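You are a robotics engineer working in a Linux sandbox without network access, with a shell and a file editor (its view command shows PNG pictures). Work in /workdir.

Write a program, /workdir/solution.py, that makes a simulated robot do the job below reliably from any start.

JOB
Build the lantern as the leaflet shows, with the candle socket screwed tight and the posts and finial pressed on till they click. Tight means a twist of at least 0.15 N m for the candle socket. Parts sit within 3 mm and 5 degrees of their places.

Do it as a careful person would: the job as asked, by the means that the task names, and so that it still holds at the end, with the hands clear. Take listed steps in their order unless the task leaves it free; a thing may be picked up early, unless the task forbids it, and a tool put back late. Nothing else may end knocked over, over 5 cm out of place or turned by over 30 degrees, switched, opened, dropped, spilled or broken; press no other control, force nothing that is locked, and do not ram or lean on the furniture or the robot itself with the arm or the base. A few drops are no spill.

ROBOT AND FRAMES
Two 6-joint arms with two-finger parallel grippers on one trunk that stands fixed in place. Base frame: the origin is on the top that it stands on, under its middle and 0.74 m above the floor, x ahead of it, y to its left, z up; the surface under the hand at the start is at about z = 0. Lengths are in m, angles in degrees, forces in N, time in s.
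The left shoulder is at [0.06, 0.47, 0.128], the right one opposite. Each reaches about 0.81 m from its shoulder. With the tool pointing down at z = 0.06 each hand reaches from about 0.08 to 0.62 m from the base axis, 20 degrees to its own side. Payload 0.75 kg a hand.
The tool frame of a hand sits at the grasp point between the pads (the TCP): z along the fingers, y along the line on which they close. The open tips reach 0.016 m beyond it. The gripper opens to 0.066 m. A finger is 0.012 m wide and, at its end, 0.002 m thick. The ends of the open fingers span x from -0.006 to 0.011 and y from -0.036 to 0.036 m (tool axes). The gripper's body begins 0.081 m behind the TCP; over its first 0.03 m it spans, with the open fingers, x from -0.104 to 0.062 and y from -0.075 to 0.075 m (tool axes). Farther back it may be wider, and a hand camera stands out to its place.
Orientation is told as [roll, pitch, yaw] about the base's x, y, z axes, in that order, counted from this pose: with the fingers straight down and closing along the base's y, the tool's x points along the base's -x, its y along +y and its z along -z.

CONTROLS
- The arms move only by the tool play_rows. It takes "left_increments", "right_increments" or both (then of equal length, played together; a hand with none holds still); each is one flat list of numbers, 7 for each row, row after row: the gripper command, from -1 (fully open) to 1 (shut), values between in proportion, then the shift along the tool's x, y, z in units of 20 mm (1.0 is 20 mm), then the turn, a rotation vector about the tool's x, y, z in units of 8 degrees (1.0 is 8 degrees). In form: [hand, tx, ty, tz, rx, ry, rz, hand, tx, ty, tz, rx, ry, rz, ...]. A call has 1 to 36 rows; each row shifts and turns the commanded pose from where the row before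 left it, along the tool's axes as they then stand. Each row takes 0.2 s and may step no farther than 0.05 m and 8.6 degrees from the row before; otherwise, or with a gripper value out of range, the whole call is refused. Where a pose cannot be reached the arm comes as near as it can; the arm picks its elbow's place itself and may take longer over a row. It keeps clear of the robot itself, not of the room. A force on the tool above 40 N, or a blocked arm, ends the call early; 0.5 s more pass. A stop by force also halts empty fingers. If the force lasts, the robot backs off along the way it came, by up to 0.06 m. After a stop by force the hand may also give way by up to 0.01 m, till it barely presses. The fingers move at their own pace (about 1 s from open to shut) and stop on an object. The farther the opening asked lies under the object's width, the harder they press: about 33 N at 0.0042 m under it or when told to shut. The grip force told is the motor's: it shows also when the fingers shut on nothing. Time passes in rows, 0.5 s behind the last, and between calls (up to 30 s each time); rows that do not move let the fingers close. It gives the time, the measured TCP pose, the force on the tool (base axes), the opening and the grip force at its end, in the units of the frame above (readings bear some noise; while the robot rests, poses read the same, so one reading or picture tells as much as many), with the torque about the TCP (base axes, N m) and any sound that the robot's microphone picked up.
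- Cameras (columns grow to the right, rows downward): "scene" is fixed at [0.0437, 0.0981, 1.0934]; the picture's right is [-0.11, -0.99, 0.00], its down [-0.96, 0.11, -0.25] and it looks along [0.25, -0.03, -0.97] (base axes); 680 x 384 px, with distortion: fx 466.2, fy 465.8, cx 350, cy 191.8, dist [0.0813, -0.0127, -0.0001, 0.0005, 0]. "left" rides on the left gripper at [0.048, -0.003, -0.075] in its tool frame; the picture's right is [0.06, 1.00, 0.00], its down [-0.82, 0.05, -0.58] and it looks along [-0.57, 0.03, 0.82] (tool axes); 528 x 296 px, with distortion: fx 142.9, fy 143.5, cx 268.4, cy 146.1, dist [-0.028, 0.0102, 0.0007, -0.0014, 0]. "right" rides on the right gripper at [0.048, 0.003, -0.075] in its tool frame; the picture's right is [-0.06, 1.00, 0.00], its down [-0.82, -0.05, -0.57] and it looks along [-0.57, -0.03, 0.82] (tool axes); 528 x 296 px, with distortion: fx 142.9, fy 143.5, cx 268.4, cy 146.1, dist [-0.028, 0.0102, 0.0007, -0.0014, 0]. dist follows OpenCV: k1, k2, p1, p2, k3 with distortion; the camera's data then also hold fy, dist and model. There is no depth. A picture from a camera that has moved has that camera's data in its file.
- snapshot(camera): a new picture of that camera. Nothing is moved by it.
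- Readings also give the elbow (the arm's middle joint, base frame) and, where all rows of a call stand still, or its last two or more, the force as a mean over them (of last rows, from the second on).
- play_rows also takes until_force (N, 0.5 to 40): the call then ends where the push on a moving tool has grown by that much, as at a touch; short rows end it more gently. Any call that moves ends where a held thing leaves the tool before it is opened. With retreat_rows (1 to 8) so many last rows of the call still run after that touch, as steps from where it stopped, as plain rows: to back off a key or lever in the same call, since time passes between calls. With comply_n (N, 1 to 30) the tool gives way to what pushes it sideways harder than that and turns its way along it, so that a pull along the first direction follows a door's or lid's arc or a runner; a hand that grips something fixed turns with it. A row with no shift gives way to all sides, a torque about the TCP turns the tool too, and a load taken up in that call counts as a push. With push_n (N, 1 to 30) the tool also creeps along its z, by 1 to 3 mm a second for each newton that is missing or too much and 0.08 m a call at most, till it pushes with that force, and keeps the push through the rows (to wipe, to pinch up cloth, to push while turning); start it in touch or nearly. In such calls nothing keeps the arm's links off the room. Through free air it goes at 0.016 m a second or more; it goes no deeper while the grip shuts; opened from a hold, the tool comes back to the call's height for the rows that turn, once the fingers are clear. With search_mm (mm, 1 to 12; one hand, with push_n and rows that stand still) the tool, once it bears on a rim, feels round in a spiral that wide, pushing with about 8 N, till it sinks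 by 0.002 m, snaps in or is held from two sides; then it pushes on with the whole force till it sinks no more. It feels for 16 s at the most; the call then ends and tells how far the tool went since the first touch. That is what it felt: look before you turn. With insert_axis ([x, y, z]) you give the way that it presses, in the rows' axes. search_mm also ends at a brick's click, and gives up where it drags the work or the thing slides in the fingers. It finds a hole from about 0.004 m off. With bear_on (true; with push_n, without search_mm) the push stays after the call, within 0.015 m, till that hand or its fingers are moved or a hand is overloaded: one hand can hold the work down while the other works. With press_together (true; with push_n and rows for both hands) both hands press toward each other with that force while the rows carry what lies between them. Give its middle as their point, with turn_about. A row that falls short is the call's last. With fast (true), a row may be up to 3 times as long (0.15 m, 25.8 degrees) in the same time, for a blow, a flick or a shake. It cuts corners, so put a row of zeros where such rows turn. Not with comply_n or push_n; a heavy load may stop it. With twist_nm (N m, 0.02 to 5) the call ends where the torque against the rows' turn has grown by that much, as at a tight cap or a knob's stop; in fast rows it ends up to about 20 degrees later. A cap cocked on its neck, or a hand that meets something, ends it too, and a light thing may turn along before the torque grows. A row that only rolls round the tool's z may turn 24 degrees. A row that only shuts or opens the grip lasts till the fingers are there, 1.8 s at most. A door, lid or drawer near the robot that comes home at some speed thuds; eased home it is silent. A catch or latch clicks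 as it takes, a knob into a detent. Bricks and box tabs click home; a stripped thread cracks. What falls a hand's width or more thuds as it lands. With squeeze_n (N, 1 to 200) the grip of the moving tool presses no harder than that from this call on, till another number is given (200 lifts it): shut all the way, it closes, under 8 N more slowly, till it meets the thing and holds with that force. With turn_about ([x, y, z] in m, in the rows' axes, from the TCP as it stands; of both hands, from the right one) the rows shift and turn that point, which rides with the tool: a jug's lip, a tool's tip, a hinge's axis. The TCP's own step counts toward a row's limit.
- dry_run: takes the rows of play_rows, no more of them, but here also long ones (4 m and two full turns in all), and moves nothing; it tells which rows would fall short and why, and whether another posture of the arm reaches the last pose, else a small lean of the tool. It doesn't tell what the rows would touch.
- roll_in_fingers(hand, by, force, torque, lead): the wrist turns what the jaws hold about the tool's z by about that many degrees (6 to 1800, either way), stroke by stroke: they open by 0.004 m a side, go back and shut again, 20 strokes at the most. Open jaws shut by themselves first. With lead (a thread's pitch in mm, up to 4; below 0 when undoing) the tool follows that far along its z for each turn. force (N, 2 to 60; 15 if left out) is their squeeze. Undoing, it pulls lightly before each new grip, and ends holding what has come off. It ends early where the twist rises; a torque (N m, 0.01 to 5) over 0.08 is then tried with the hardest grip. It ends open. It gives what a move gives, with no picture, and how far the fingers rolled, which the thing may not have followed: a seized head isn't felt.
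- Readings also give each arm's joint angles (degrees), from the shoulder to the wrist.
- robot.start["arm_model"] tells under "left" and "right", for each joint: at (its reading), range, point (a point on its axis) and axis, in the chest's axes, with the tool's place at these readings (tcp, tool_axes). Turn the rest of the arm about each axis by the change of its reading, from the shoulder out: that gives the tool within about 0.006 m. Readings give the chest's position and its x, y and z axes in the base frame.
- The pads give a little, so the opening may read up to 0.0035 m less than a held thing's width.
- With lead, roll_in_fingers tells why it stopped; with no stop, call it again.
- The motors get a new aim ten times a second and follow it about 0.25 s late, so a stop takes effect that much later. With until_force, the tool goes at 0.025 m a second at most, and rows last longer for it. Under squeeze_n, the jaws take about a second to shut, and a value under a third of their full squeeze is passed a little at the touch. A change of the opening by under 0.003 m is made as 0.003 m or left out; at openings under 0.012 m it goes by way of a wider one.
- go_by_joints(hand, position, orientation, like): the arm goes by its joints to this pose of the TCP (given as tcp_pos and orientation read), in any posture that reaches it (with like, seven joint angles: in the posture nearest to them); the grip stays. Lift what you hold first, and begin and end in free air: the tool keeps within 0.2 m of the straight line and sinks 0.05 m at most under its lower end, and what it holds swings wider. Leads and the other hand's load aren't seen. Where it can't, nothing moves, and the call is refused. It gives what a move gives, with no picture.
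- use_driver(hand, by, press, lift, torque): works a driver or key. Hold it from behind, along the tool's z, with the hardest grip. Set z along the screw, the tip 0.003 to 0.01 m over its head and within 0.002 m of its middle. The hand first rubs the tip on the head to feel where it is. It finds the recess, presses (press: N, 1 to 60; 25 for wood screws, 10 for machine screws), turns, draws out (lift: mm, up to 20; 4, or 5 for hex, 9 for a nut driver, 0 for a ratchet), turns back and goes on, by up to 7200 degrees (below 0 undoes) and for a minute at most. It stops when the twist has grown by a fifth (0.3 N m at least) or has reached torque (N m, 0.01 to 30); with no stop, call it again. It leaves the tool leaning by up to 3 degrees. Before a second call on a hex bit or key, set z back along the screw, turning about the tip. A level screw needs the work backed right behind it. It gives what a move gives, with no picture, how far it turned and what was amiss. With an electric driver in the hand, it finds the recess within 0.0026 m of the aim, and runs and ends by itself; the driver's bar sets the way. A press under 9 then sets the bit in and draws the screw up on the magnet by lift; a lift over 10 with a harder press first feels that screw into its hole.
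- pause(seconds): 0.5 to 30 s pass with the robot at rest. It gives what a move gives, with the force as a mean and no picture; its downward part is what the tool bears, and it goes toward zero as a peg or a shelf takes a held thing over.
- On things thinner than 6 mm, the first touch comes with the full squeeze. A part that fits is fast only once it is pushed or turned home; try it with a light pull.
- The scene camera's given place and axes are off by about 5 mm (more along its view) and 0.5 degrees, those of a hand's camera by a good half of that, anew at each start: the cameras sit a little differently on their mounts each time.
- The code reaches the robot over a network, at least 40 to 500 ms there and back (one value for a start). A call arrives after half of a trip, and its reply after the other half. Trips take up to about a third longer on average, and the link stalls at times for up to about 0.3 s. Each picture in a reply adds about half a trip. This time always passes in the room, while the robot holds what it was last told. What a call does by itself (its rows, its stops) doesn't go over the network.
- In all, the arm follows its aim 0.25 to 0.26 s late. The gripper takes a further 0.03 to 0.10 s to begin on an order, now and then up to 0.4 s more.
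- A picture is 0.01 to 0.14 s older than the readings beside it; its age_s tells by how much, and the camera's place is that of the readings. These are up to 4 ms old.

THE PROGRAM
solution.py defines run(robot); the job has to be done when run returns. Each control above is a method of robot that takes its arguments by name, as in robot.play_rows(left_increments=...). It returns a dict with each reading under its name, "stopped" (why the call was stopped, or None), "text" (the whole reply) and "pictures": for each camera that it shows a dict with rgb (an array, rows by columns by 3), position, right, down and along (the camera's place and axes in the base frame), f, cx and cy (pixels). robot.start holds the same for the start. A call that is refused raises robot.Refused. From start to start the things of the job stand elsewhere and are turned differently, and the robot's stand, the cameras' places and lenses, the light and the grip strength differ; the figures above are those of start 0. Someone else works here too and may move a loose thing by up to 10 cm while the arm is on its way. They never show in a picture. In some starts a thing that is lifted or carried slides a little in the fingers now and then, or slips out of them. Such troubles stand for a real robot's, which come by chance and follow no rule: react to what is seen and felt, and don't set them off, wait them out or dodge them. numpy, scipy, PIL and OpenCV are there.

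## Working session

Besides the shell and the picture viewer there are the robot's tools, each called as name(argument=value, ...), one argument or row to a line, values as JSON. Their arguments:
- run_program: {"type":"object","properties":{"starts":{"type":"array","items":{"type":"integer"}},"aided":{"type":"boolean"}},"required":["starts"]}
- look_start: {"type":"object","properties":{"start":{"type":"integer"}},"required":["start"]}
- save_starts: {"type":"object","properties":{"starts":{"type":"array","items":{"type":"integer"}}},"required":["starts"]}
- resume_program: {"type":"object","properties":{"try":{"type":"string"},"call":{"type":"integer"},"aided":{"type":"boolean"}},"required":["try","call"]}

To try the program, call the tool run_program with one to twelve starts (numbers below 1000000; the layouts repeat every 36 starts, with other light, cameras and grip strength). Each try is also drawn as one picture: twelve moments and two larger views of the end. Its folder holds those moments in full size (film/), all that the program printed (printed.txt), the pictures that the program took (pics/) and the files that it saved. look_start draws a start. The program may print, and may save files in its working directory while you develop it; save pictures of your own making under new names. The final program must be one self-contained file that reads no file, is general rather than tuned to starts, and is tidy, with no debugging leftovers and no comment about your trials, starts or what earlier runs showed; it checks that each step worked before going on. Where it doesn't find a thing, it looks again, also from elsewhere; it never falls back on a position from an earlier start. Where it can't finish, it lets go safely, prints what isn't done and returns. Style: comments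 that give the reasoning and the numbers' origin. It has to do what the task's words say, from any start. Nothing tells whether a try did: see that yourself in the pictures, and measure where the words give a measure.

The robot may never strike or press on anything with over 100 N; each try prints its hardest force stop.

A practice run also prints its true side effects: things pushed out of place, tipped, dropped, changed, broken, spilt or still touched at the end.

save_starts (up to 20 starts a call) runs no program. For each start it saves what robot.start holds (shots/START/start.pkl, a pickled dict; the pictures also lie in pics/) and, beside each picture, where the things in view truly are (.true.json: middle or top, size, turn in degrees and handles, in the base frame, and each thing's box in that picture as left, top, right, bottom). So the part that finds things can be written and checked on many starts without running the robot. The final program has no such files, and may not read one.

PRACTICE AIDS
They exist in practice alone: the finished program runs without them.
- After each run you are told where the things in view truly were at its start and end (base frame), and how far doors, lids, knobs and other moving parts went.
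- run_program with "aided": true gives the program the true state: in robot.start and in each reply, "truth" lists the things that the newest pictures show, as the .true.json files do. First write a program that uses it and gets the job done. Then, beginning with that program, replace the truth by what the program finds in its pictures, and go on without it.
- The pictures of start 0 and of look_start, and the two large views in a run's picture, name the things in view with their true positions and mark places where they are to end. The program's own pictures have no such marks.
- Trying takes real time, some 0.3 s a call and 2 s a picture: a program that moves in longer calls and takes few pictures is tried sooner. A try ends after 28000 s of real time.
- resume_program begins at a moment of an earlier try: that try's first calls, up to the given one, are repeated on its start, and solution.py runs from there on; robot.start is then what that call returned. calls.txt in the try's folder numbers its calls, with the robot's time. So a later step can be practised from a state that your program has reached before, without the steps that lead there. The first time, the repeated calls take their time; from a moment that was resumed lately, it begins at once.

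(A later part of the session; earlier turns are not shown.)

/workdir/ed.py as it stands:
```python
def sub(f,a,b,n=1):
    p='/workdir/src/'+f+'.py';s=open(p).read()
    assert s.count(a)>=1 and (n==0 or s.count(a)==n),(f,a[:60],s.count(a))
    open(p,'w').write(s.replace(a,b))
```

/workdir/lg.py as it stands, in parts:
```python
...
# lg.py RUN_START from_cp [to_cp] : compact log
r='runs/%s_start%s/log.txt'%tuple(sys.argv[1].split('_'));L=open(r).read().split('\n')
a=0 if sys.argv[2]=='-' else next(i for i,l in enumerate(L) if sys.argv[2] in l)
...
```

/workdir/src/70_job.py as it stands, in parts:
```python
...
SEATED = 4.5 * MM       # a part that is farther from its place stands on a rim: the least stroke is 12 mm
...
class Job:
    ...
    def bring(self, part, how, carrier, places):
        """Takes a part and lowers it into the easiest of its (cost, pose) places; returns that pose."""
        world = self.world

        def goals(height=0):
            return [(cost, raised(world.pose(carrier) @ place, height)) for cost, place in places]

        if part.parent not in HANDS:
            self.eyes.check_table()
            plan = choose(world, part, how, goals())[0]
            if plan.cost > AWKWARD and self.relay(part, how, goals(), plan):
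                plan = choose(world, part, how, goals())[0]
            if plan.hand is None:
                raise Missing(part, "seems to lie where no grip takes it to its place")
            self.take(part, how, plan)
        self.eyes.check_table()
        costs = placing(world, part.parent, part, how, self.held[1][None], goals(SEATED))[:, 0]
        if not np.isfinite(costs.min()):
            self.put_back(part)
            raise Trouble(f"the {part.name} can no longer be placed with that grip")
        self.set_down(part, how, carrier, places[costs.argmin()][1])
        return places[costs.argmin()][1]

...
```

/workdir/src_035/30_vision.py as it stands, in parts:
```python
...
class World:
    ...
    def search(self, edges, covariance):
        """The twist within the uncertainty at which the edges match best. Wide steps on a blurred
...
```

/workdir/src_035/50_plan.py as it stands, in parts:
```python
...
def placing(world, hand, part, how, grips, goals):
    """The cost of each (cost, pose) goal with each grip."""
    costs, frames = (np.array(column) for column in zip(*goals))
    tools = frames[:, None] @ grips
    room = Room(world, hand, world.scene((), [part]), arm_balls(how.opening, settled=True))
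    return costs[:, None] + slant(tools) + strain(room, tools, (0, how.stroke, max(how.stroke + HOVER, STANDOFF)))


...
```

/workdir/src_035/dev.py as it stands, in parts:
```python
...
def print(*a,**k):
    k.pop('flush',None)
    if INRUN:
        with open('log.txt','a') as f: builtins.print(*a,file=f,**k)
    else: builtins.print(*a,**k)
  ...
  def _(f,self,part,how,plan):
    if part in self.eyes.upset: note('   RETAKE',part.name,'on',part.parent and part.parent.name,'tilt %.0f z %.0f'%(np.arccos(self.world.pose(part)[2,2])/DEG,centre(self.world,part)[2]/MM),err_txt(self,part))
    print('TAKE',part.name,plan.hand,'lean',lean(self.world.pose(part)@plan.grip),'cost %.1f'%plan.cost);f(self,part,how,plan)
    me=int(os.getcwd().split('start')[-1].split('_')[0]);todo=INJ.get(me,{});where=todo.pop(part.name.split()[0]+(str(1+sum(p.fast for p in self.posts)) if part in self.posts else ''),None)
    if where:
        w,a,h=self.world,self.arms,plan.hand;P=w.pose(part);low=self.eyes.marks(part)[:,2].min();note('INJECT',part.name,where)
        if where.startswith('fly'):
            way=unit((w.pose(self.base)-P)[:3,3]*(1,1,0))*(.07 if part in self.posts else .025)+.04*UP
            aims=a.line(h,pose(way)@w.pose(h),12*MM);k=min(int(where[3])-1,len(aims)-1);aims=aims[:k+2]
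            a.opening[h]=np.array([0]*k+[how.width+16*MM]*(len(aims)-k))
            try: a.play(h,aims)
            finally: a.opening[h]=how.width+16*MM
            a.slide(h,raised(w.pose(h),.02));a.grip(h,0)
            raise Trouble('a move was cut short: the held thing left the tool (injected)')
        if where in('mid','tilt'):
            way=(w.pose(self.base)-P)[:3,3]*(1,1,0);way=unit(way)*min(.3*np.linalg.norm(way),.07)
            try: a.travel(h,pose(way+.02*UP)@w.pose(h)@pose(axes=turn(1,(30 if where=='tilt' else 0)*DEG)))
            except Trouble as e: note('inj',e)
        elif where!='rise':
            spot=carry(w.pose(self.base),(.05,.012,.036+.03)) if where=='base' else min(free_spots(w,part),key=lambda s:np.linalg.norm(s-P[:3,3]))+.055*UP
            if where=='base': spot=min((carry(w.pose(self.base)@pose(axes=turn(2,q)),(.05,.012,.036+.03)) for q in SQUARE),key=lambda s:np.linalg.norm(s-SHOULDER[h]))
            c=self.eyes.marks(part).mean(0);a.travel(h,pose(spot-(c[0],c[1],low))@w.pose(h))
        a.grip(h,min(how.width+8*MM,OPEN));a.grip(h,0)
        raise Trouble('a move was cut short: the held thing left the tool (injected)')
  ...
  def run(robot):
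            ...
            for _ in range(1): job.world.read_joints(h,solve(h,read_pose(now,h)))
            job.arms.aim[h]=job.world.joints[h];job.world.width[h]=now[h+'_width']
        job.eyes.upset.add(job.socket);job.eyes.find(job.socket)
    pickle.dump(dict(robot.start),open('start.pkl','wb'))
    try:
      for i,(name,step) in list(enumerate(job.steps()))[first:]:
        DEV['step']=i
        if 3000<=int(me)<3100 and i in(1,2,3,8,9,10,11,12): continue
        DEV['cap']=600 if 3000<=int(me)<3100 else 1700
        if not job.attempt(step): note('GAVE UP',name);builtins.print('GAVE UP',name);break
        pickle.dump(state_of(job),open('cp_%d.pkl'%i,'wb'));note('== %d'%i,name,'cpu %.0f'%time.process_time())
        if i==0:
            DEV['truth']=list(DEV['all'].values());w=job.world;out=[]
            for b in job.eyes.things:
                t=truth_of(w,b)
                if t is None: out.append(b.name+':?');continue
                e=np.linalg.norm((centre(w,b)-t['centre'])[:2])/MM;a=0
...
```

run_program(
  starts=[381,382,383,384,385,386,387,388,389,390,391,392],
  aided=false,
)

```text
start 381: the program ran to its end; ended at 1126 s after 487 calls; force stops 0; side effects: none; picture: runs/035_start381/film.png
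truly, at the start (base frame, m): lantern base middle [0.195, 0.055, 0.026], turned -95.0 degrees; drip dish middle [0.132, 0.355, 0.006], turned -16.0 degrees; lantern candle middle [0.205, 0.489, 0.031], turned -119.0 degrees; blue pane middle [0.229, -0.138, 0.072], turned -68.0 degrees; yellow pane middle [0.312, -0.104, 0.072], turned -68.0 degrees; red pane middle [0.27, -0.121, 0.072], turned -68.0 degrees; green pane middle [0.184, -0.157, 0.072], turned -68.0 degrees; top frame middle [0.453, -0.268, 0.007], turned 176.0 degrees; tin roof middle [0.178, -0.302, 0.04], turned -104.0 degrees; candle socket middle [0.062, 0.199, 0.015], turned -154.0 degrees; grooved post middle [0.327, 0.4, 0.088], turned -56.0 degrees; grooved post middle [0.359, 0.353, 0.088], turned -56.0 degrees; grooved post middle [0.391, 0.307, 0.088], turned -56.0 degrees; grooved post middle [0.422, 0.261, 0.088], turned -56.0 degrees; roof finial middle [0.175, 0.19, 0.013], turned 43.0 degrees; post holder middle [0.375, 0.33, 0.012], turned -56.0 degrees
truly, at the end (base frame, m): lantern base middle [0.192, 0.055, 0.026], turned -95.0 degrees; yellow pane middle [0.188, 0.0, 0.1], turned -5.0 degrees; top frame middle [0.193, 0.055, 0.173], turned -95.0 degrees; tin roof middle [0.193, 0.054, 0.209], turned 175.0 degrees; grooved post middle [0.143, 0.115, 0.1], turned -95.0 degrees; grooved post middle [0.133, 0.005, 0.1], turned -94.0 degrees; grooved post middle [0.242, -0.004, 0.1], turned -95.0 degrees; roof finial middle [0.193, 0.054, 0.254], turned 73.0 degrees; tack tin middle [0.64, -0.45, 0.146], turned -90.0 degrees; post holder middle [0.374, 0.331, 0.012], turned -56.0 degrees; pane holder middle [0.244, -0.132, 0.017], turned -68.0 degrees
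Done: finding the parts
Done: the drip dish
Done: the socket, screwed tight
Done: the candle
Done: the first post
Done: the second post
Done: the third post
Done: the fourth post
Done: the green and blue panes
Done: the red and yellow panes
Done: the top frame
Done: the roof
Done: the finial
The lantern is built.

start 382: the program ran to its end; ended at 1076 s after 459 calls; force stops 0; side effects: none; picture: runs/035_start382/film.png
truly, at the start (base frame, m): lantern base middle [0.172, 0.175, 0.026], turned 38.0 degrees; drip dish middle [0.428, 0.084, 0.006], turned 49.0 degrees; lantern candle middle [0.24, 0.444, 0.031], turned 82.0 degrees; blue pane middle [0.306, -0.063, 0.072], turned -97.0 degrees; yellow pane middle [0.395, -0.074, 0.072], turned -97.0 degrees; red pane middle [0.35, -0.069, 0.072], turned -97.0 degrees; green pane middle [0.258, -0.057, 0.072], turned -97.0 degrees; top frame middle [0.376, -0.403, 0.007], turned 22.0 degrees; tin roof middle [0.055, -0.199, 0.04], turned 2.0 degrees; candle socket middle [0.186, -0.089, 0.015], turned -57.0 degrees; grooved post middle [0.355, 0.332, 0.088], turned -88.0 degrees; grooved post middle [0.358, 0.276, 0.088], turned -88.0 degrees; grooved post middle [0.36, 0.22, 0.088], turned -88.0 degrees; grooved post middle [0.362, 0.164, 0.088], turned -88.0 degrees; roof finial middle [0.287, 0.377, 0.013], turned -169.0 degrees; pane holder middle [0.327, -0.066, 0.017], turned -97.0 degrees
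truly, at the end (base frame, m): lantern base middle [0.171, 0.176, 0.026], turned 37.0 degrees; top frame middle [0.171, 0.175, 0.173], turned -53.0 degrees; tin roof middle [0.171, 0.174, 0.209], turned 37.0 degrees; grooved post middle [0.094, 0.186, 0.1], turned -143.0 degrees; grooved post middle [0.161, 0.099, 0.1], turned -142.0 degrees; roof finial middle [0.171, 0.174, 0.254], turned 88.0 degrees; glue tin middle [0.64, 0.53, 0.159], turned -90.0 degrees; tack tin middle [0.64, -0.45, 0.146], turned -90.0 degrees; beeswax tin middle [0.64, 0.66, 0.139], turned -90.0 degrees
Done: finding the parts
Done: the drip dish
Done: the socket, screwed tight
Done: the candle
Done: the first post
Done: the second post
Done: the third post
Done: the fourth post
Done: the green and blue panes
Done: the red and yellow panes
Done: the top frame
Done: the roof
Done: the finial
The lantern is built.

start 383: the program ran to its end; ended at 1050 s after 502 calls; force stops 0; side effects: none; picture: runs/035_start383/film.png
truly, at the start (base frame, m): lantern base middle [0.259, 0.052, 0.026], turned 85.0 degrees; drip dish middle [0.458, 0.058, 0.006], turned 69.0 degrees; lantern candle middle [0.502, 0.25, 0.031], turned -46.0 degrees; blue pane middle [0.35, -0.116, 0.072], turned -86.0 degrees; yellow pane middle [0.439, -0.109, 0.072], turned -86.0 degrees; red pane middle [0.394, -0.113, 0.072], turned -86.0 degrees; green pane middle [0.302, -0.119, 0.072], turned -86.0 degrees; top frame middle [0.39, -0.287, 0.007], turned 91.0 degrees; tin roof middle [0.045, -0.2, 0.04], turned 19.0 degrees; candle socket middle [0.216, 0.457, 0.015], turned -86.0 degrees; grooved post middle [0.346, 0.388, 0.088], turned -108.0 degrees; grooved post middle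 [0.329, 0.334, 0.088], turned -108.0 degrees; grooved post middle [0.312, 0.281, 0.088], turned -108.0 degrees; grooved post middle [0.294, 0.228, 0.088], turned -108.0 degrees; roof finial middle [0.181, 0.263, 0.013], turned -11.0 degrees; pane holder middle [0.371, -0.114, 0.017], turned -86.0 degrees
truly, at the end (base frame, m): lantern base middle [0.258, 0.054, 0.026], turned 84.0 degrees; red pane middle [0.254, -0.002, 0.1], turned -6.0 degrees; green pane middle [0.204, 0.06, 0.1], turned -95.0 degrees; top frame middle [0.259, 0.054, 0.173], turned 174.0 degrees; tin roof middle [0.259, 0.053, 0.209], turned -96.0 degrees; grooved post middle [0.308, -0.007, 0.1], turned 174.0 degrees; grooved post middle [0.198, 0.004, 0.1], turned 174.0 degrees; grooved post middle [0.209, 0.114, 0.1], turned 174.0 degrees; roof finial middle [0.259, 0.053, 0.254], turned 93.0 degrees; glue tin middle [0.64, 0.53, 0.159], turned -90.0 degrees; tack tin middle [0.64, -0.45, 0.146], turned -90.0 degrees; beeswax tin middle [0.64, 0.66, 0.139], turned -90.0 degrees; post holder middle [0.319, 0.308, 0.012], turned -108.0 degrees
Done: finding the parts
Done: the drip dish
Done: the socket, screwed tight
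Done: the candle
Done: the first post
Done: the second post
Done: the third post
Done: the fourth post
Done: the green and blue panes
Done: the red and yellow panes
Done: the top frame
Done: the roof
Done: the finial
The lantern is built.

start 384: the program ran to its end; ended at 1093 s after 494 calls; force stops 0; side effects: none; picture: runs/035_start384/film.png
truly, at the start (base frame, m): lantern base middle [0.093, 0.163, 0.026], turned 96.0 degrees; drip dish middle [0.369, -0.004, 0.006], turned 78.0 degrees; lantern candle middle [0.252, 0.473, 0.031], turned 138.0 degrees; blue pane middle [0.182, -0.003, 0.072], turned -81.0 degrees; yellow pane middle [0.271, 0.011, 0.072], turned -81.0 degrees; red pane middle [0.226, 0.004, 0.072], turned -81.0 degrees; green pane middle [0.134, -0.011, 0.072], turned -81.0 degrees; top frame middle [0.377, -0.227, 0.007], turned -162.0 degrees; tin roof middle [0.13, -0.208, 0.04], turned -131.0 degrees; candle socket middle [0.144, 0.325, 0.015], turned -43.0 degrees; grooved post middle [0.276, 0.374, 0.088], turned -84.0 degrees; grooved post middle [0.282, 0.318, 0.088], turned -84.0 degrees; grooved post middle [0.287, 0.262, 0.088], turned -84.0 degrees; grooved post middle [0.293, 0.207, 0.088], turned -84.0 degrees; roof finial middle [0.471, 0.181, 0.013], turned -57.0 degrees; tack tin middle [0.64, -0.35, 0.146], turned -90.0 degrees
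truly, at the end (base frame, m): lantern base middle [0.092, 0.165, 0.026], turned 96.0 degrees; top frame middle [0.093, 0.164, 0.173], turned 6.0 degrees; tin roof middle [0.092, 0.163, 0.209], turned -84.0 degrees; grooved post middle [0.043, 0.105, 0.1], turned -174.0 degrees; grooved post middle [0.152, 0.116, 0.1], turned -84.0 degrees; roof finial middle [0.092, 0.163, 0.254], turned 100.0 degrees; glue tin middle [0.64, 0.63, 0.159], turned -90.0 degrees; tack tin middle [0.64, -0.35, 0.146], turned -90.0 degrees; post holder middle [0.283, 0.291, 0.012], turned -84.0 degrees
Done: finding the parts
  the dish is not between the fingers, which shut to 56 mm
  the dish has slid in the fingers
Done: the drip dish
  the socket is not where it was
Done: the socket, screwed tight
Done: the candle
Done: the first post
Done: the second post
Done: the third post
Done: the fourth post
Done: the green and blue panes
Done: the red and yellow panes
Done: the top frame
Done: the roof
Done: the finial
The lantern is built.

start 385: the program ran to its end; ended at 1103 s after 523 calls; force stops 0; side effects: none; picture: runs/035_start385/film.png
truly, at the start (base frame, m): lantern base middle [0.232, 0.192, 0.026], turned -79.0 degrees; drip dish middle [0.052, 0.279, 0.006], turned -147.0 degrees; lantern candle middle [0.411, 0.387, 0.031], turned -156.0 degrees; blue pane middle [0.255, 0.016, 0.072], turned -99.0 degrees; yellow pane middle [0.344, 0.001, 0.072], turned -99.0 degrees; red pane middle [0.3, 0.008, 0.072], turned -99.0 degrees; green pane middle [0.208, 0.024, 0.072], turned -99.0 degrees; top frame middle [0.44, -0.238, 0.007], turned 34.0 degrees; tin roof middle [0.132, -0.211, 0.04], turned 46.0 degrees; candle socket middle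 [0.377, 0.196, 0.015], turned -166.0 degrees; grooved post middle [0.313, 0.541, 0.088], turned -86.0 degrees; grooved post middle [0.317, 0.485, 0.088], turned -86.0 degrees; grooved post middle [0.32, 0.429, 0.088], turned -86.0 degrees; grooved post middle [0.324, 0.373, 0.088], turned -86.0 degrees; roof finial middle [0.449, 0.201, 0.013], turned 158.0 degrees; post holder middle [0.319, 0.457, 0.012], turned -86.0 degrees
truly, at the end (base frame, m): lantern base middle [0.229, 0.194, 0.026], turned -80.0 degrees; yellow pane middle [0.239, 0.14, 0.1], turned 10.0 degrees; red pane middle [0.175, 0.183, 0.1], turned -80.0 degrees; top frame middle [0.229, 0.195, 0.173], turned -170.0 degrees; tin roof middle [0.23, 0.194, 0.209], turned 100.0 degrees; grooved post middle [0.292, 0.149, 0.1], turned -170.0 degrees; grooved post middle [0.165, 0.239, 0.1], turned -170.0 degrees; grooved post middle [0.184, 0.13, 0.1], turned -170.0 degrees; roof finial middle [0.23, 0.194, 0.254], turned -169.0 degrees; post holder middle [0.315, 0.457, 0.012], turned -87.0 degrees; tack tin middle [0.64, -0.35, 0.146], turned -90.0 degrees
Done: finding the parts
Done: the drip dish
  the socket is not where it was
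Done: the socket, screwed tight
Done: the candle
Done: the first post
Done: the second post
Done: the third post
Done: the fourth post
Done: the green and blue panes
Done: the red and yellow panes
Done: the top frame
Done: the roof
Done: the finial
The lantern is built.

start 386: the program ran to its end; ended at 1703 s after 806 calls; force stops 0; side effects: none; picture: runs/035_start386/film.png
truly, at the start (base frame, m): lantern base middle [0.312, 0.045, 0.026], turned -88.0 degrees; drip dish middle [0.261, 0.28, 0.006], turned -17.0 degrees; lantern candle middle [0.408, 0.204, 0.031], turned 93.0 degrees; blue pane middle [0.292, -0.14, 0.072], turned -92.0 degrees; yellow pane middle [0.382, -0.144, 0.072], turned -92.0 degrees; red pane middle [0.337, -0.142, 0.072], turned -92.0 degrees; green pane middle [0.244, -0.138, 0.072], turned -92.0 degrees; top frame middle [0.412, -0.333, 0.007], turned -158.0 degrees; tin roof middle [0.112, -0.259, 0.04], turned -99.0 degrees; candle socket middle [0.131, 0.049, 0.015], turned -27.0 degrees; grooved post middle [0.493, 0.312, 0.088], turned -97.0 degrees; grooved post middle [0.486, 0.257, 0.088], turned -97.0 degrees; grooved post middle [0.478, 0.201, 0.088], turned -97.0 degrees; grooved post middle [0.471, 0.146, 0.088], turned -97.0 degrees; roof finial middle [0.478, 0.448, 0.013], turned -116.0 degrees; pane holder middle [0.313, -0.141, 0.017], turned -92.0 degrees
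truly, at the end (base frame, m): lantern base middle [0.311, 0.046, 0.026], turned -90.0 degrees; drip dish middle [0.311, 0.046, 0.042], turned -43.0 degrees; lantern candle middle [0.31, 0.046, 0.087], turned 84.0 degrees; blue pane middle [0.366, 0.046, 0.1], turned -89.0 degrees; yellow pane middle [0.395, -0.078, 0.034], turned -83.0 degrees; red pane middle [0.255, 0.047, 0.1], turned -89.0 degrees; green pane middle [0.311, 0.101, 0.1], turned 1.0 degrees; top frame middle [0.412, -0.333, 0.007], turned -158.0 degrees; tin roof middle [0.169, -0.27, 0.04], turned -100.0 degrees; candle socket middle [0.311, 0.046, 0.057], turned 21.0 degrees; grooved post middle [0.366, -0.009, 0.1], turned -179.0 degrees; grooved post middle [0.256, -0.01, 0.1], turned -179.0 degrees; grooved post middle [0.365, 0.101, 0.1], turned -179.0 degrees; grooved post middle [0.255, 0.1, 0.1], turned -179.0 degrees; roof finial middle [0.478, 0.448, 0.013], turned -116.0 degrees; glue tin middle [0.64, 0.53, 0.159], turned -90.0 degrees
Done: finding the parts
  the dish is not between the fingers, which shut to 56 mm
Done: the drip dish
Done: the socket, screwed tight
Done: the candle
Done: the first post
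Done: the second post
Done: the third post
Done: the fourth post
Done: the green and blue panes
  the rack is not where it was
  a move was cut short: right hand out of reach, approached as far as the arm can
  the yellow pane can no longer be placed with that grip
  the yellow pane can no longer be placed with that grip
  the yellow pane can no longer be placed with that grip
  the yellow pane can no longer be placed with that grip
  the yellow pane is not where it was
Not done: the red and yellow panes; the top frame; the roof; the finial

start 387: the program ran to its end; ended at 1140 s after 487 calls; force stops 0; side effects: none; picture: runs/035_start387/film.png
truly, at the start (base frame, m): lantern base middle [0.26, 0.067, 0.026], turned -19.0 degrees; drip dish middle [0.12, 0.345, 0.006], turned -6.0 degrees; lantern candle middle [0.109, 0.087, 0.031], turned 104.0 degrees; blue pane middle [0.283, -0.112, 0.072], turned -94.0 degrees; yellow pane middle [0.373, -0.119, 0.072], turned -94.0 degrees; red pane middle [0.328, -0.116, 0.072], turned -94.0 degrees; green pane middle [0.235, -0.109, 0.072], turned -94.0 degrees; top frame middle [0.446, -0.329, 0.007], turned -164.0 degrees; tin roof middle [0.087, -0.261, 0.04], turned 164.0 degrees; candle socket middle [0.485, 0.253, 0.015], turned -7.0 degrees; grooved post middle [0.33, 0.458, 0.088], turned -97.0 degrees; grooved post middle [0.323, 0.402, 0.088], turned -97.0 degrees; grooved post middle [0.317, 0.346, 0.088], turned -97.0 degrees; grooved post middle [0.311, 0.291, 0.088], turned -97.0 degrees; roof finial middle [0.406, 0.264, 0.013], turned 132.0 degrees; pane holder middle [0.304, -0.114, 0.017], turned -94.0 degrees
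truly, at the end (base frame, m): lantern base middle [0.345, 0.07, 0.026], turned -18.0 degrees; red pane middle [0.328, 0.018, 0.1], turned -18.0 degrees; green pane middle [0.293, 0.086, 0.1], turned -108.0 degrees; top frame middle [0.346, 0.07, 0.173], turned 162.0 degrees; tin roof middle [0.346, 0.07, 0.209], turned 72.0 degrees; grooved post middle [0.379, 0.0, 0.1], turned -110.0 degrees; grooved post middle [0.275, 0.035, 0.1], turned 162.0 degrees; grooved post middle [0.31, 0.139, 0.1], turned -108.0 degrees; roof finial middle [0.346, 0.07, 0.254], turned 96.0 degrees; glue tin middle [0.64, 0.53, 0.159], turned -90.0 degrees; tack tin middle [0.64, -0.45, 0.146], turned -90.0 degrees; post holder middle [0.319, 0.375, 0.012], turned -96.0 degrees; beeswax tin middle [0.64, 0.66, 0.139], turned -90.0 degrees
Done: finding the parts
Done: the drip dish
Done: the socket, screwed tight
Done: the candle
Done: the first post
Done: the second post
Done: the third post
Done: the fourth post
Done: the green and blue panes
Done: the red and yellow panes
Done: the top frame
Done: the roof
Done: the finial
The lantern is built.

start 388: the program ran to its end; ended at 1118 s after 531 calls; force stops 0; side effects: none; picture: runs/035_start388/film.png
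truly, at the start (base frame, m): lantern base middle [0.28, -0.009, 0.026], turned 87.0 degrees; drip dish middle [0.213, 0.311, 0.006], turned -179.0 degrees; lantern candle middle [0.04, 0.173, 0.031], turned 116.0 degrees; blue pane middle [0.321, -0.177, 0.072], turned -108.0 degrees; yellow pane middle [0.406, -0.205, 0.072], turned -108.0 degrees; red pane middle [0.363, -0.191, 0.072], turned -108.0 degrees; green pane middle [0.275, -0.162, 0.072], turned -108.0 degrees; top frame middle [0.355, -0.427, 0.007], turned -69.0 degrees; tin roof middle [0.111, -0.251, 0.04], turned -156.0 degrees; candle socket middle [0.09, 0.008, 0.015], turned 28.0 degrees; grooved post middle [0.323, 0.327, 0.088], turned -56.0 degrees; grooved post middle [0.355, 0.28, 0.088], turned -56.0 degrees; grooved post middle [0.386, 0.234, 0.088], turned -56.0 degrees; grooved post middle [0.417, 0.187, 0.088], turned -56.0 degrees; roof finial middle [0.138, 0.115, 0.013], turned 159.0 degrees; pane holder middle [0.341, -0.183, 0.017], turned -108.0 degrees
truly, at the end (base frame, m): lantern base middle [0.28, -0.012, 0.026], turned 87.0 degrees; yellow pane middle [0.277, -0.067, 0.1], turned 177.0 degrees; red pane middle [0.224, -0.008, 0.1], turned -93.0 degrees; green pane middle [0.283, 0.043, 0.1], turned 177.0 degrees; top frame middle [0.281, -0.012, 0.173], turned -3.0 degrees; tin roof middle [0.282, -0.014, 0.209], turned -93.0 degrees; grooved post middle [0.332, -0.07, 0.1], turned -93.0 degrees; grooved post middle [0.228, 0.046, 0.1], turned -93.0 degrees; grooved post middle [0.338, 0.04, 0.1], turned -93.0 degrees; grooved post middle [0.222, -0.064, 0.1], turned -92.0 degrees; roof finial middle [0.282, -0.014, 0.254], turned 163.0 degrees; beeswax tin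 middle [0.64, 0.56, 0.139], turned -90.0 degrees; pane holder middle [0.34, -0.183, 0.017], turned -108.0 degrees; tack tin middle [0.64, -0.55, 0.146], turned -90.0 degrees; glue tin middle [0.64, 0.43, 0.159], turned -90.0 degrees
Done: finding the parts
Done: the drip dish
Done: the socket, screwed tight
Done: the candle
Done: the first post
Done: the second post
Done: the third post
Done: the fourth post
Done: the green and blue panes
Done: the red and yellow panes
Done: the top frame
Done: the roof
Done: the finial
The lantern is built.

start 389: the program ran to its end; ended at 816 s after 327 calls; force stops 0; side effects: none; picture: runs/035_start389/film.png
truly, at the start (base frame, m): lantern base middle [0.343, 0.08, 0.026], turned 9.0 degrees; drip dish middle [0.214, 0.23, 0.006], turned 66.0 degrees; lantern candle middle [0.173, 0.084, 0.031], turned 159.0 degrees; blue pane middle [0.175, -0.116, 0.072], turned -98.0 degrees; yellow pane middle [0.264, -0.128, 0.072], turned -98.0 degrees; red pane middle [0.22, -0.122, 0.072], turned -98.0 degrees; green pane middle [0.128, -0.109, 0.072], turned -98.0 degrees; top frame middle [0.46, -0.337, 0.007], turned -9.0 degrees; tin roof middle [0.202, -0.289, 0.04], turned -153.0 degrees; candle socket middle [0.07, 0.171, 0.015], turned 8.0 degrees; grooved post middle [0.349, 0.394, 0.088], turned -82.0 degrees; grooved post middle [0.357, 0.338, 0.088], turned -82.0 degrees; grooved post middle [0.365, 0.283, 0.088], turned -82.0 degrees; grooved post middle [0.373, 0.227, 0.088], turned -82.0 degrees; roof finial middle [0.091, 0.304, 0.013], turned 107.0 degrees; pane holder middle [0.196, -0.119, 0.017], turned -98.0 degrees
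truly, at the end (base frame, m): lantern base middle [0.343, 0.092, 0.026], turned 15.0 degrees; drip dish middle [0.344, 0.092, 0.042], turned 78.0 degrees; lantern candle middle [0.173, 0.084, 0.031], turned 159.0 degrees; blue pane middle [0.175, -0.116, 0.072], turned -98.0 degrees; yellow pane middle [0.264, -0.128, 0.072], turned -98.0 degrees; red pane middle [0.22, -0.122, 0.072], turned -98.0 degrees; green pane middle [0.128, -0.109, 0.072], turned -98.0 degrees; top frame middle [0.46, -0.337, 0.007], turned -9.0 degrees; tin roof middle [0.202, -0.289, 0.04], turned -153.0 degrees; candle socket middle [0.343, 0.092, 0.057], turned -163.0 degrees; grooved post middle [0.344, 0.431, 0.088], turned -77.0 degrees; grooved post middle [0.357, 0.376, 0.088], turned -77.0 degrees; grooved post middle [0.37, 0.322, 0.088], turned -77.0 degrees; grooved post middle [0.382, 0.268, 0.088], turned -77.0 degrees; roof finial middle [0.091, 0.304, 0.013], turned 107.0 degrees; glue tin middle [0.64, 0.53, 0.159], turned -90.0 degrees
Done: finding the parts
Done: the drip dish
  the socket has left the fingers
  the base is not where it was
  the base is nowhere to be seen
  the base is nowhere to be seen
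Not done: the socket, screwed tight; the candle; the first post; the second post; the third post; the fourth post; the green and blue panes; the red and yellow panes; the top frame; the roof; the finial

start 390: the program ran to its end; ended at 1063 s after 437 calls; force stops 0; side effects: none; picture: runs/035_start390/film.png
truly, at the start (base frame, m): lantern base middle [0.184, 0.064, 0.026], turned 91.0 degrees; drip dish middle [0.342, 0.42, 0.006], turned 151.0 degrees; lantern candle middle [0.215, 0.375, 0.031], turned -129.0 degrees; blue pane middle [0.236, -0.09, 0.072], turned -95.0 degrees; yellow pane middle [0.325, -0.098, 0.072], turned -95.0 degrees; red pane middle [0.281, -0.094, 0.072], turned -95.0 degrees; green pane middle [0.188, -0.086, 0.072], turned -95.0 degrees; top frame middle [0.372, -0.274, 0.007], turned -155.0 degrees; tin roof middle [0.132, -0.247, 0.04], turned -56.0 degrees; candle socket middle [0.132, 0.204, 0.015], turned 147.0 degrees; grooved post middle [0.343, 0.314, 0.088], turned -82.0 degrees; grooved post middle [0.351, 0.258, 0.088], turned -82.0 degrees; grooved post middle [0.359, 0.203, 0.088], turned -82.0 degrees; grooved post middle [0.367, 0.148, 0.088], turned -82.0 degrees; roof finial middle [0.248, 0.436, 0.013], turned -101.0 degrees; pane holder middle [0.257, -0.092, 0.017], turned -95.0 degrees
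truly, at the end (base frame, m): lantern base middle [0.184, 0.064, 0.026], turned 92.0 degrees; yellow pane middle [0.186, 0.008, 0.1], turned 2.0 degrees; green pane middle [0.183, 0.119, 0.1], turned 2.0 degrees; top frame middle [0.184, 0.064, 0.173], turned 2.0 degrees; tin roof middle [0.185, 0.063, 0.209], turned -88.0 degrees; grooved post middle [0.13, 0.007, 0.1], turned -178.0 degrees; grooved post middle [0.127, 0.117, 0.1], turned -178.0 degrees; grooved post middle [0.237, 0.12, 0.1], turned -88.0 degrees; grooved post middle [0.24, 0.01, 0.1], turned -88.0 degrees; roof finial middle [0.185, 0.063, 0.254], turned 80.0 degrees; tack tin middle [0.64, -0.45, 0.146], turned -90.0 degrees
Done: finding the parts
Done: the drip dish
Done: the socket, screwed tight
Done: the candle
Done: the first post
Done: the second post
Done: the third post
Done: the fourth post
Done: the green and blue panes
Done: the red and yellow panes
Done: the top frame
Done: the roof
Done: the finial
The lantern is built.

start 391: the program ran to its end; ended at 1094 s after 524 calls; force stops 0; side effects: none; picture: runs/035_start391/film.png
truly, at the start (base frame, m): lantern base middle [0.2, 0.098, 0.026], turned 85.0 degrees; drip dish middle [0.354, 0.057, 0.006], turned -110.0 degrees; lantern candle middle [0.057, 0.162, 0.031], turned 16.0 degrees; blue pane middle [0.155, -0.084, 0.072], turned -86.0 degrees; yellow pane middle [0.244, -0.078, 0.072], turned -86.0 degrees; red pane middle [0.2, -0.081, 0.072], turned -86.0 degrees; green pane middle [0.107, -0.088, 0.072], turned -86.0 degrees; top frame middle [0.375, -0.226, 0.007], turned 176.0 degrees; tin roof middle [0.048, -0.248, 0.04], turned 146.0 degrees; candle socket middle [0.423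, 0.132, 0.015], turned 167.0 degrees; grooved post middle [0.331, 0.439, 0.088], turned -83.0 degrees; grooved post middle [0.338, 0.384, 0.088], turned -83.0 degrees; grooved post middle [0.345, 0.328, 0.088], turned -83.0 degrees; grooved post middle [0.352, 0.273, 0.088], turned -83.0 degrees; roof finial middle [0.24, 0.556, 0.013], turned 30.0 degrees; pane holder middle [0.176, -0.083, 0.017], turned -86.0 degrees
truly, at the end (base frame, m): lantern base middle [0.199, 0.099, 0.026], turned 85.0 degrees; yellow pane middle [0.195, 0.043, 0.1], turned -5.0 degrees; red pane middle [0.144, 0.102, 0.1], turned -95.0 degrees; top frame middle [0.2, 0.099, 0.173], turned -95.0 degrees; tin roof middle [0.199, 0.098, 0.209], turned -95.0 degrees; grooved post middle [0.25, 0.039, 0.1], turned 176.0 degrees; grooved post middle [0.149, 0.158, 0.1], turned 175.0 degrees; grooved post middle [0.14, 0.048, 0.1], turned -95.0 degrees; roof finial middle [0.199, 0.098, 0.254], turned 26.0 degrees; glue tin middle [0.59, 0.58, 0.159], turned -90.0 degrees; tack tin middle [0.59, -0.4, 0.146], turned -90.0 degrees; post holder middle [0.34, 0.356, 0.012], turned -83.0 degrees; beeswax tin middle [0.59, 0.71, 0.139], turned -90.0 degrees
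Done: finding the parts
Done: the drip dish
Done: the socket, screwed tight
Done: the candle
Done: the first post
Done: the second post
Done: the third post
Done: the fourth post
Done: the green and blue panes
Done: the red and yellow panes
Done: the top frame
Done: the roof
Done: the finial
The lantern is built.

start 392: the program ran to its end; ended at 1175 s after 526 calls; force stops 0; side effects: none; picture: runs/035_start392/film.png
truly, at the start (base frame, m): lantern base middle [0.312, 0.063, 0.026], turned -4.0 degrees; drip dish middle [0.192, 0.208, 0.006], turned 79.0 degrees; lantern candle middle [0.116, 0.329, 0.031], turned 143.0 degrees; blue pane middle [0.332, -0.119, 0.072], turned -78.0 degrees; yellow pane middle [0.42, -0.101, 0.072], turned -78.0 degrees; red pane middle [0.376, -0.11, 0.072], turned -78.0 degrees; green pane middle [0.285, -0.129, 0.072], turned -78.0 degrees; top frame middle [0.384, -0.288, 0.007], turned 14.0 degrees; tin roof middle [0.091, -0.275, 0.04], turned -26.0 degrees; candle socket middle [0.146, 0.032, 0.015], turned 42.0 degrees; grooved post middle [0.296, 0.347, 0.088], turned -53.0 degrees; grooved post middle [0.33, 0.302, 0.088], turned -53.0 degrees; grooved post middle [0.364, 0.258, 0.088], turned -53.0 degrees; grooved post middle [0.397, 0.213, 0.088], turned -53.0 degrees; post holder middle [0.347, 0.28, 0.012], turned -53.0 degrees; pane holder middle [0.353, -0.115, 0.017], turned -78.0 degrees
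truly, at the end (base frame, m): lantern base middle [0.31, 0.064, 0.026], turned -4.0 degrees; yellow pane middle [0.307, 0.009, 0.1], turned -4.0 degrees; red pane middle [0.254, 0.069, 0.1], turned -94.0 degrees; top frame middle [0.311, 0.064, 0.173], turned -4.0 degrees; tin roof middle [0.311, 0.063, 0.209], turned -94.0 degrees; grooved post middle [0.259, 0.123, 0.1], turned -94.0 degrees; grooved post middle [0.251, 0.013, 0.1], turned -94.0 degrees; grooved post middle [0.361, 0.005, 0.1], turned -93.0 degrees; roof finial middle [0.311, 0.063, 0.254], turned 116.0 degrees; glue tin middle [0.64, 0.53, 0.159], turned -90.0 degrees; tack tin middle [0.64, -0.45, 0.146], turned -90.0 degrees; post holder middle [0.346, 0.281, 0.012], turned -53.0 degrees
Done: finding the parts
Done: the drip dish
  the socket is not where it was
  a move was cut short: stopped in row 4 (left hand): the held thing left the tool; the commanded pose is now the measured one
Done: the socket, screwed tight
Done: the candle
Done: the first post
Done: the second post
Done: the third post
Done: the fourth post
Done: the green and blue panes
Done: the red and yellow panes
Done: the top frame
Done: the roof
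Done: the finial
The lantern is built.
```

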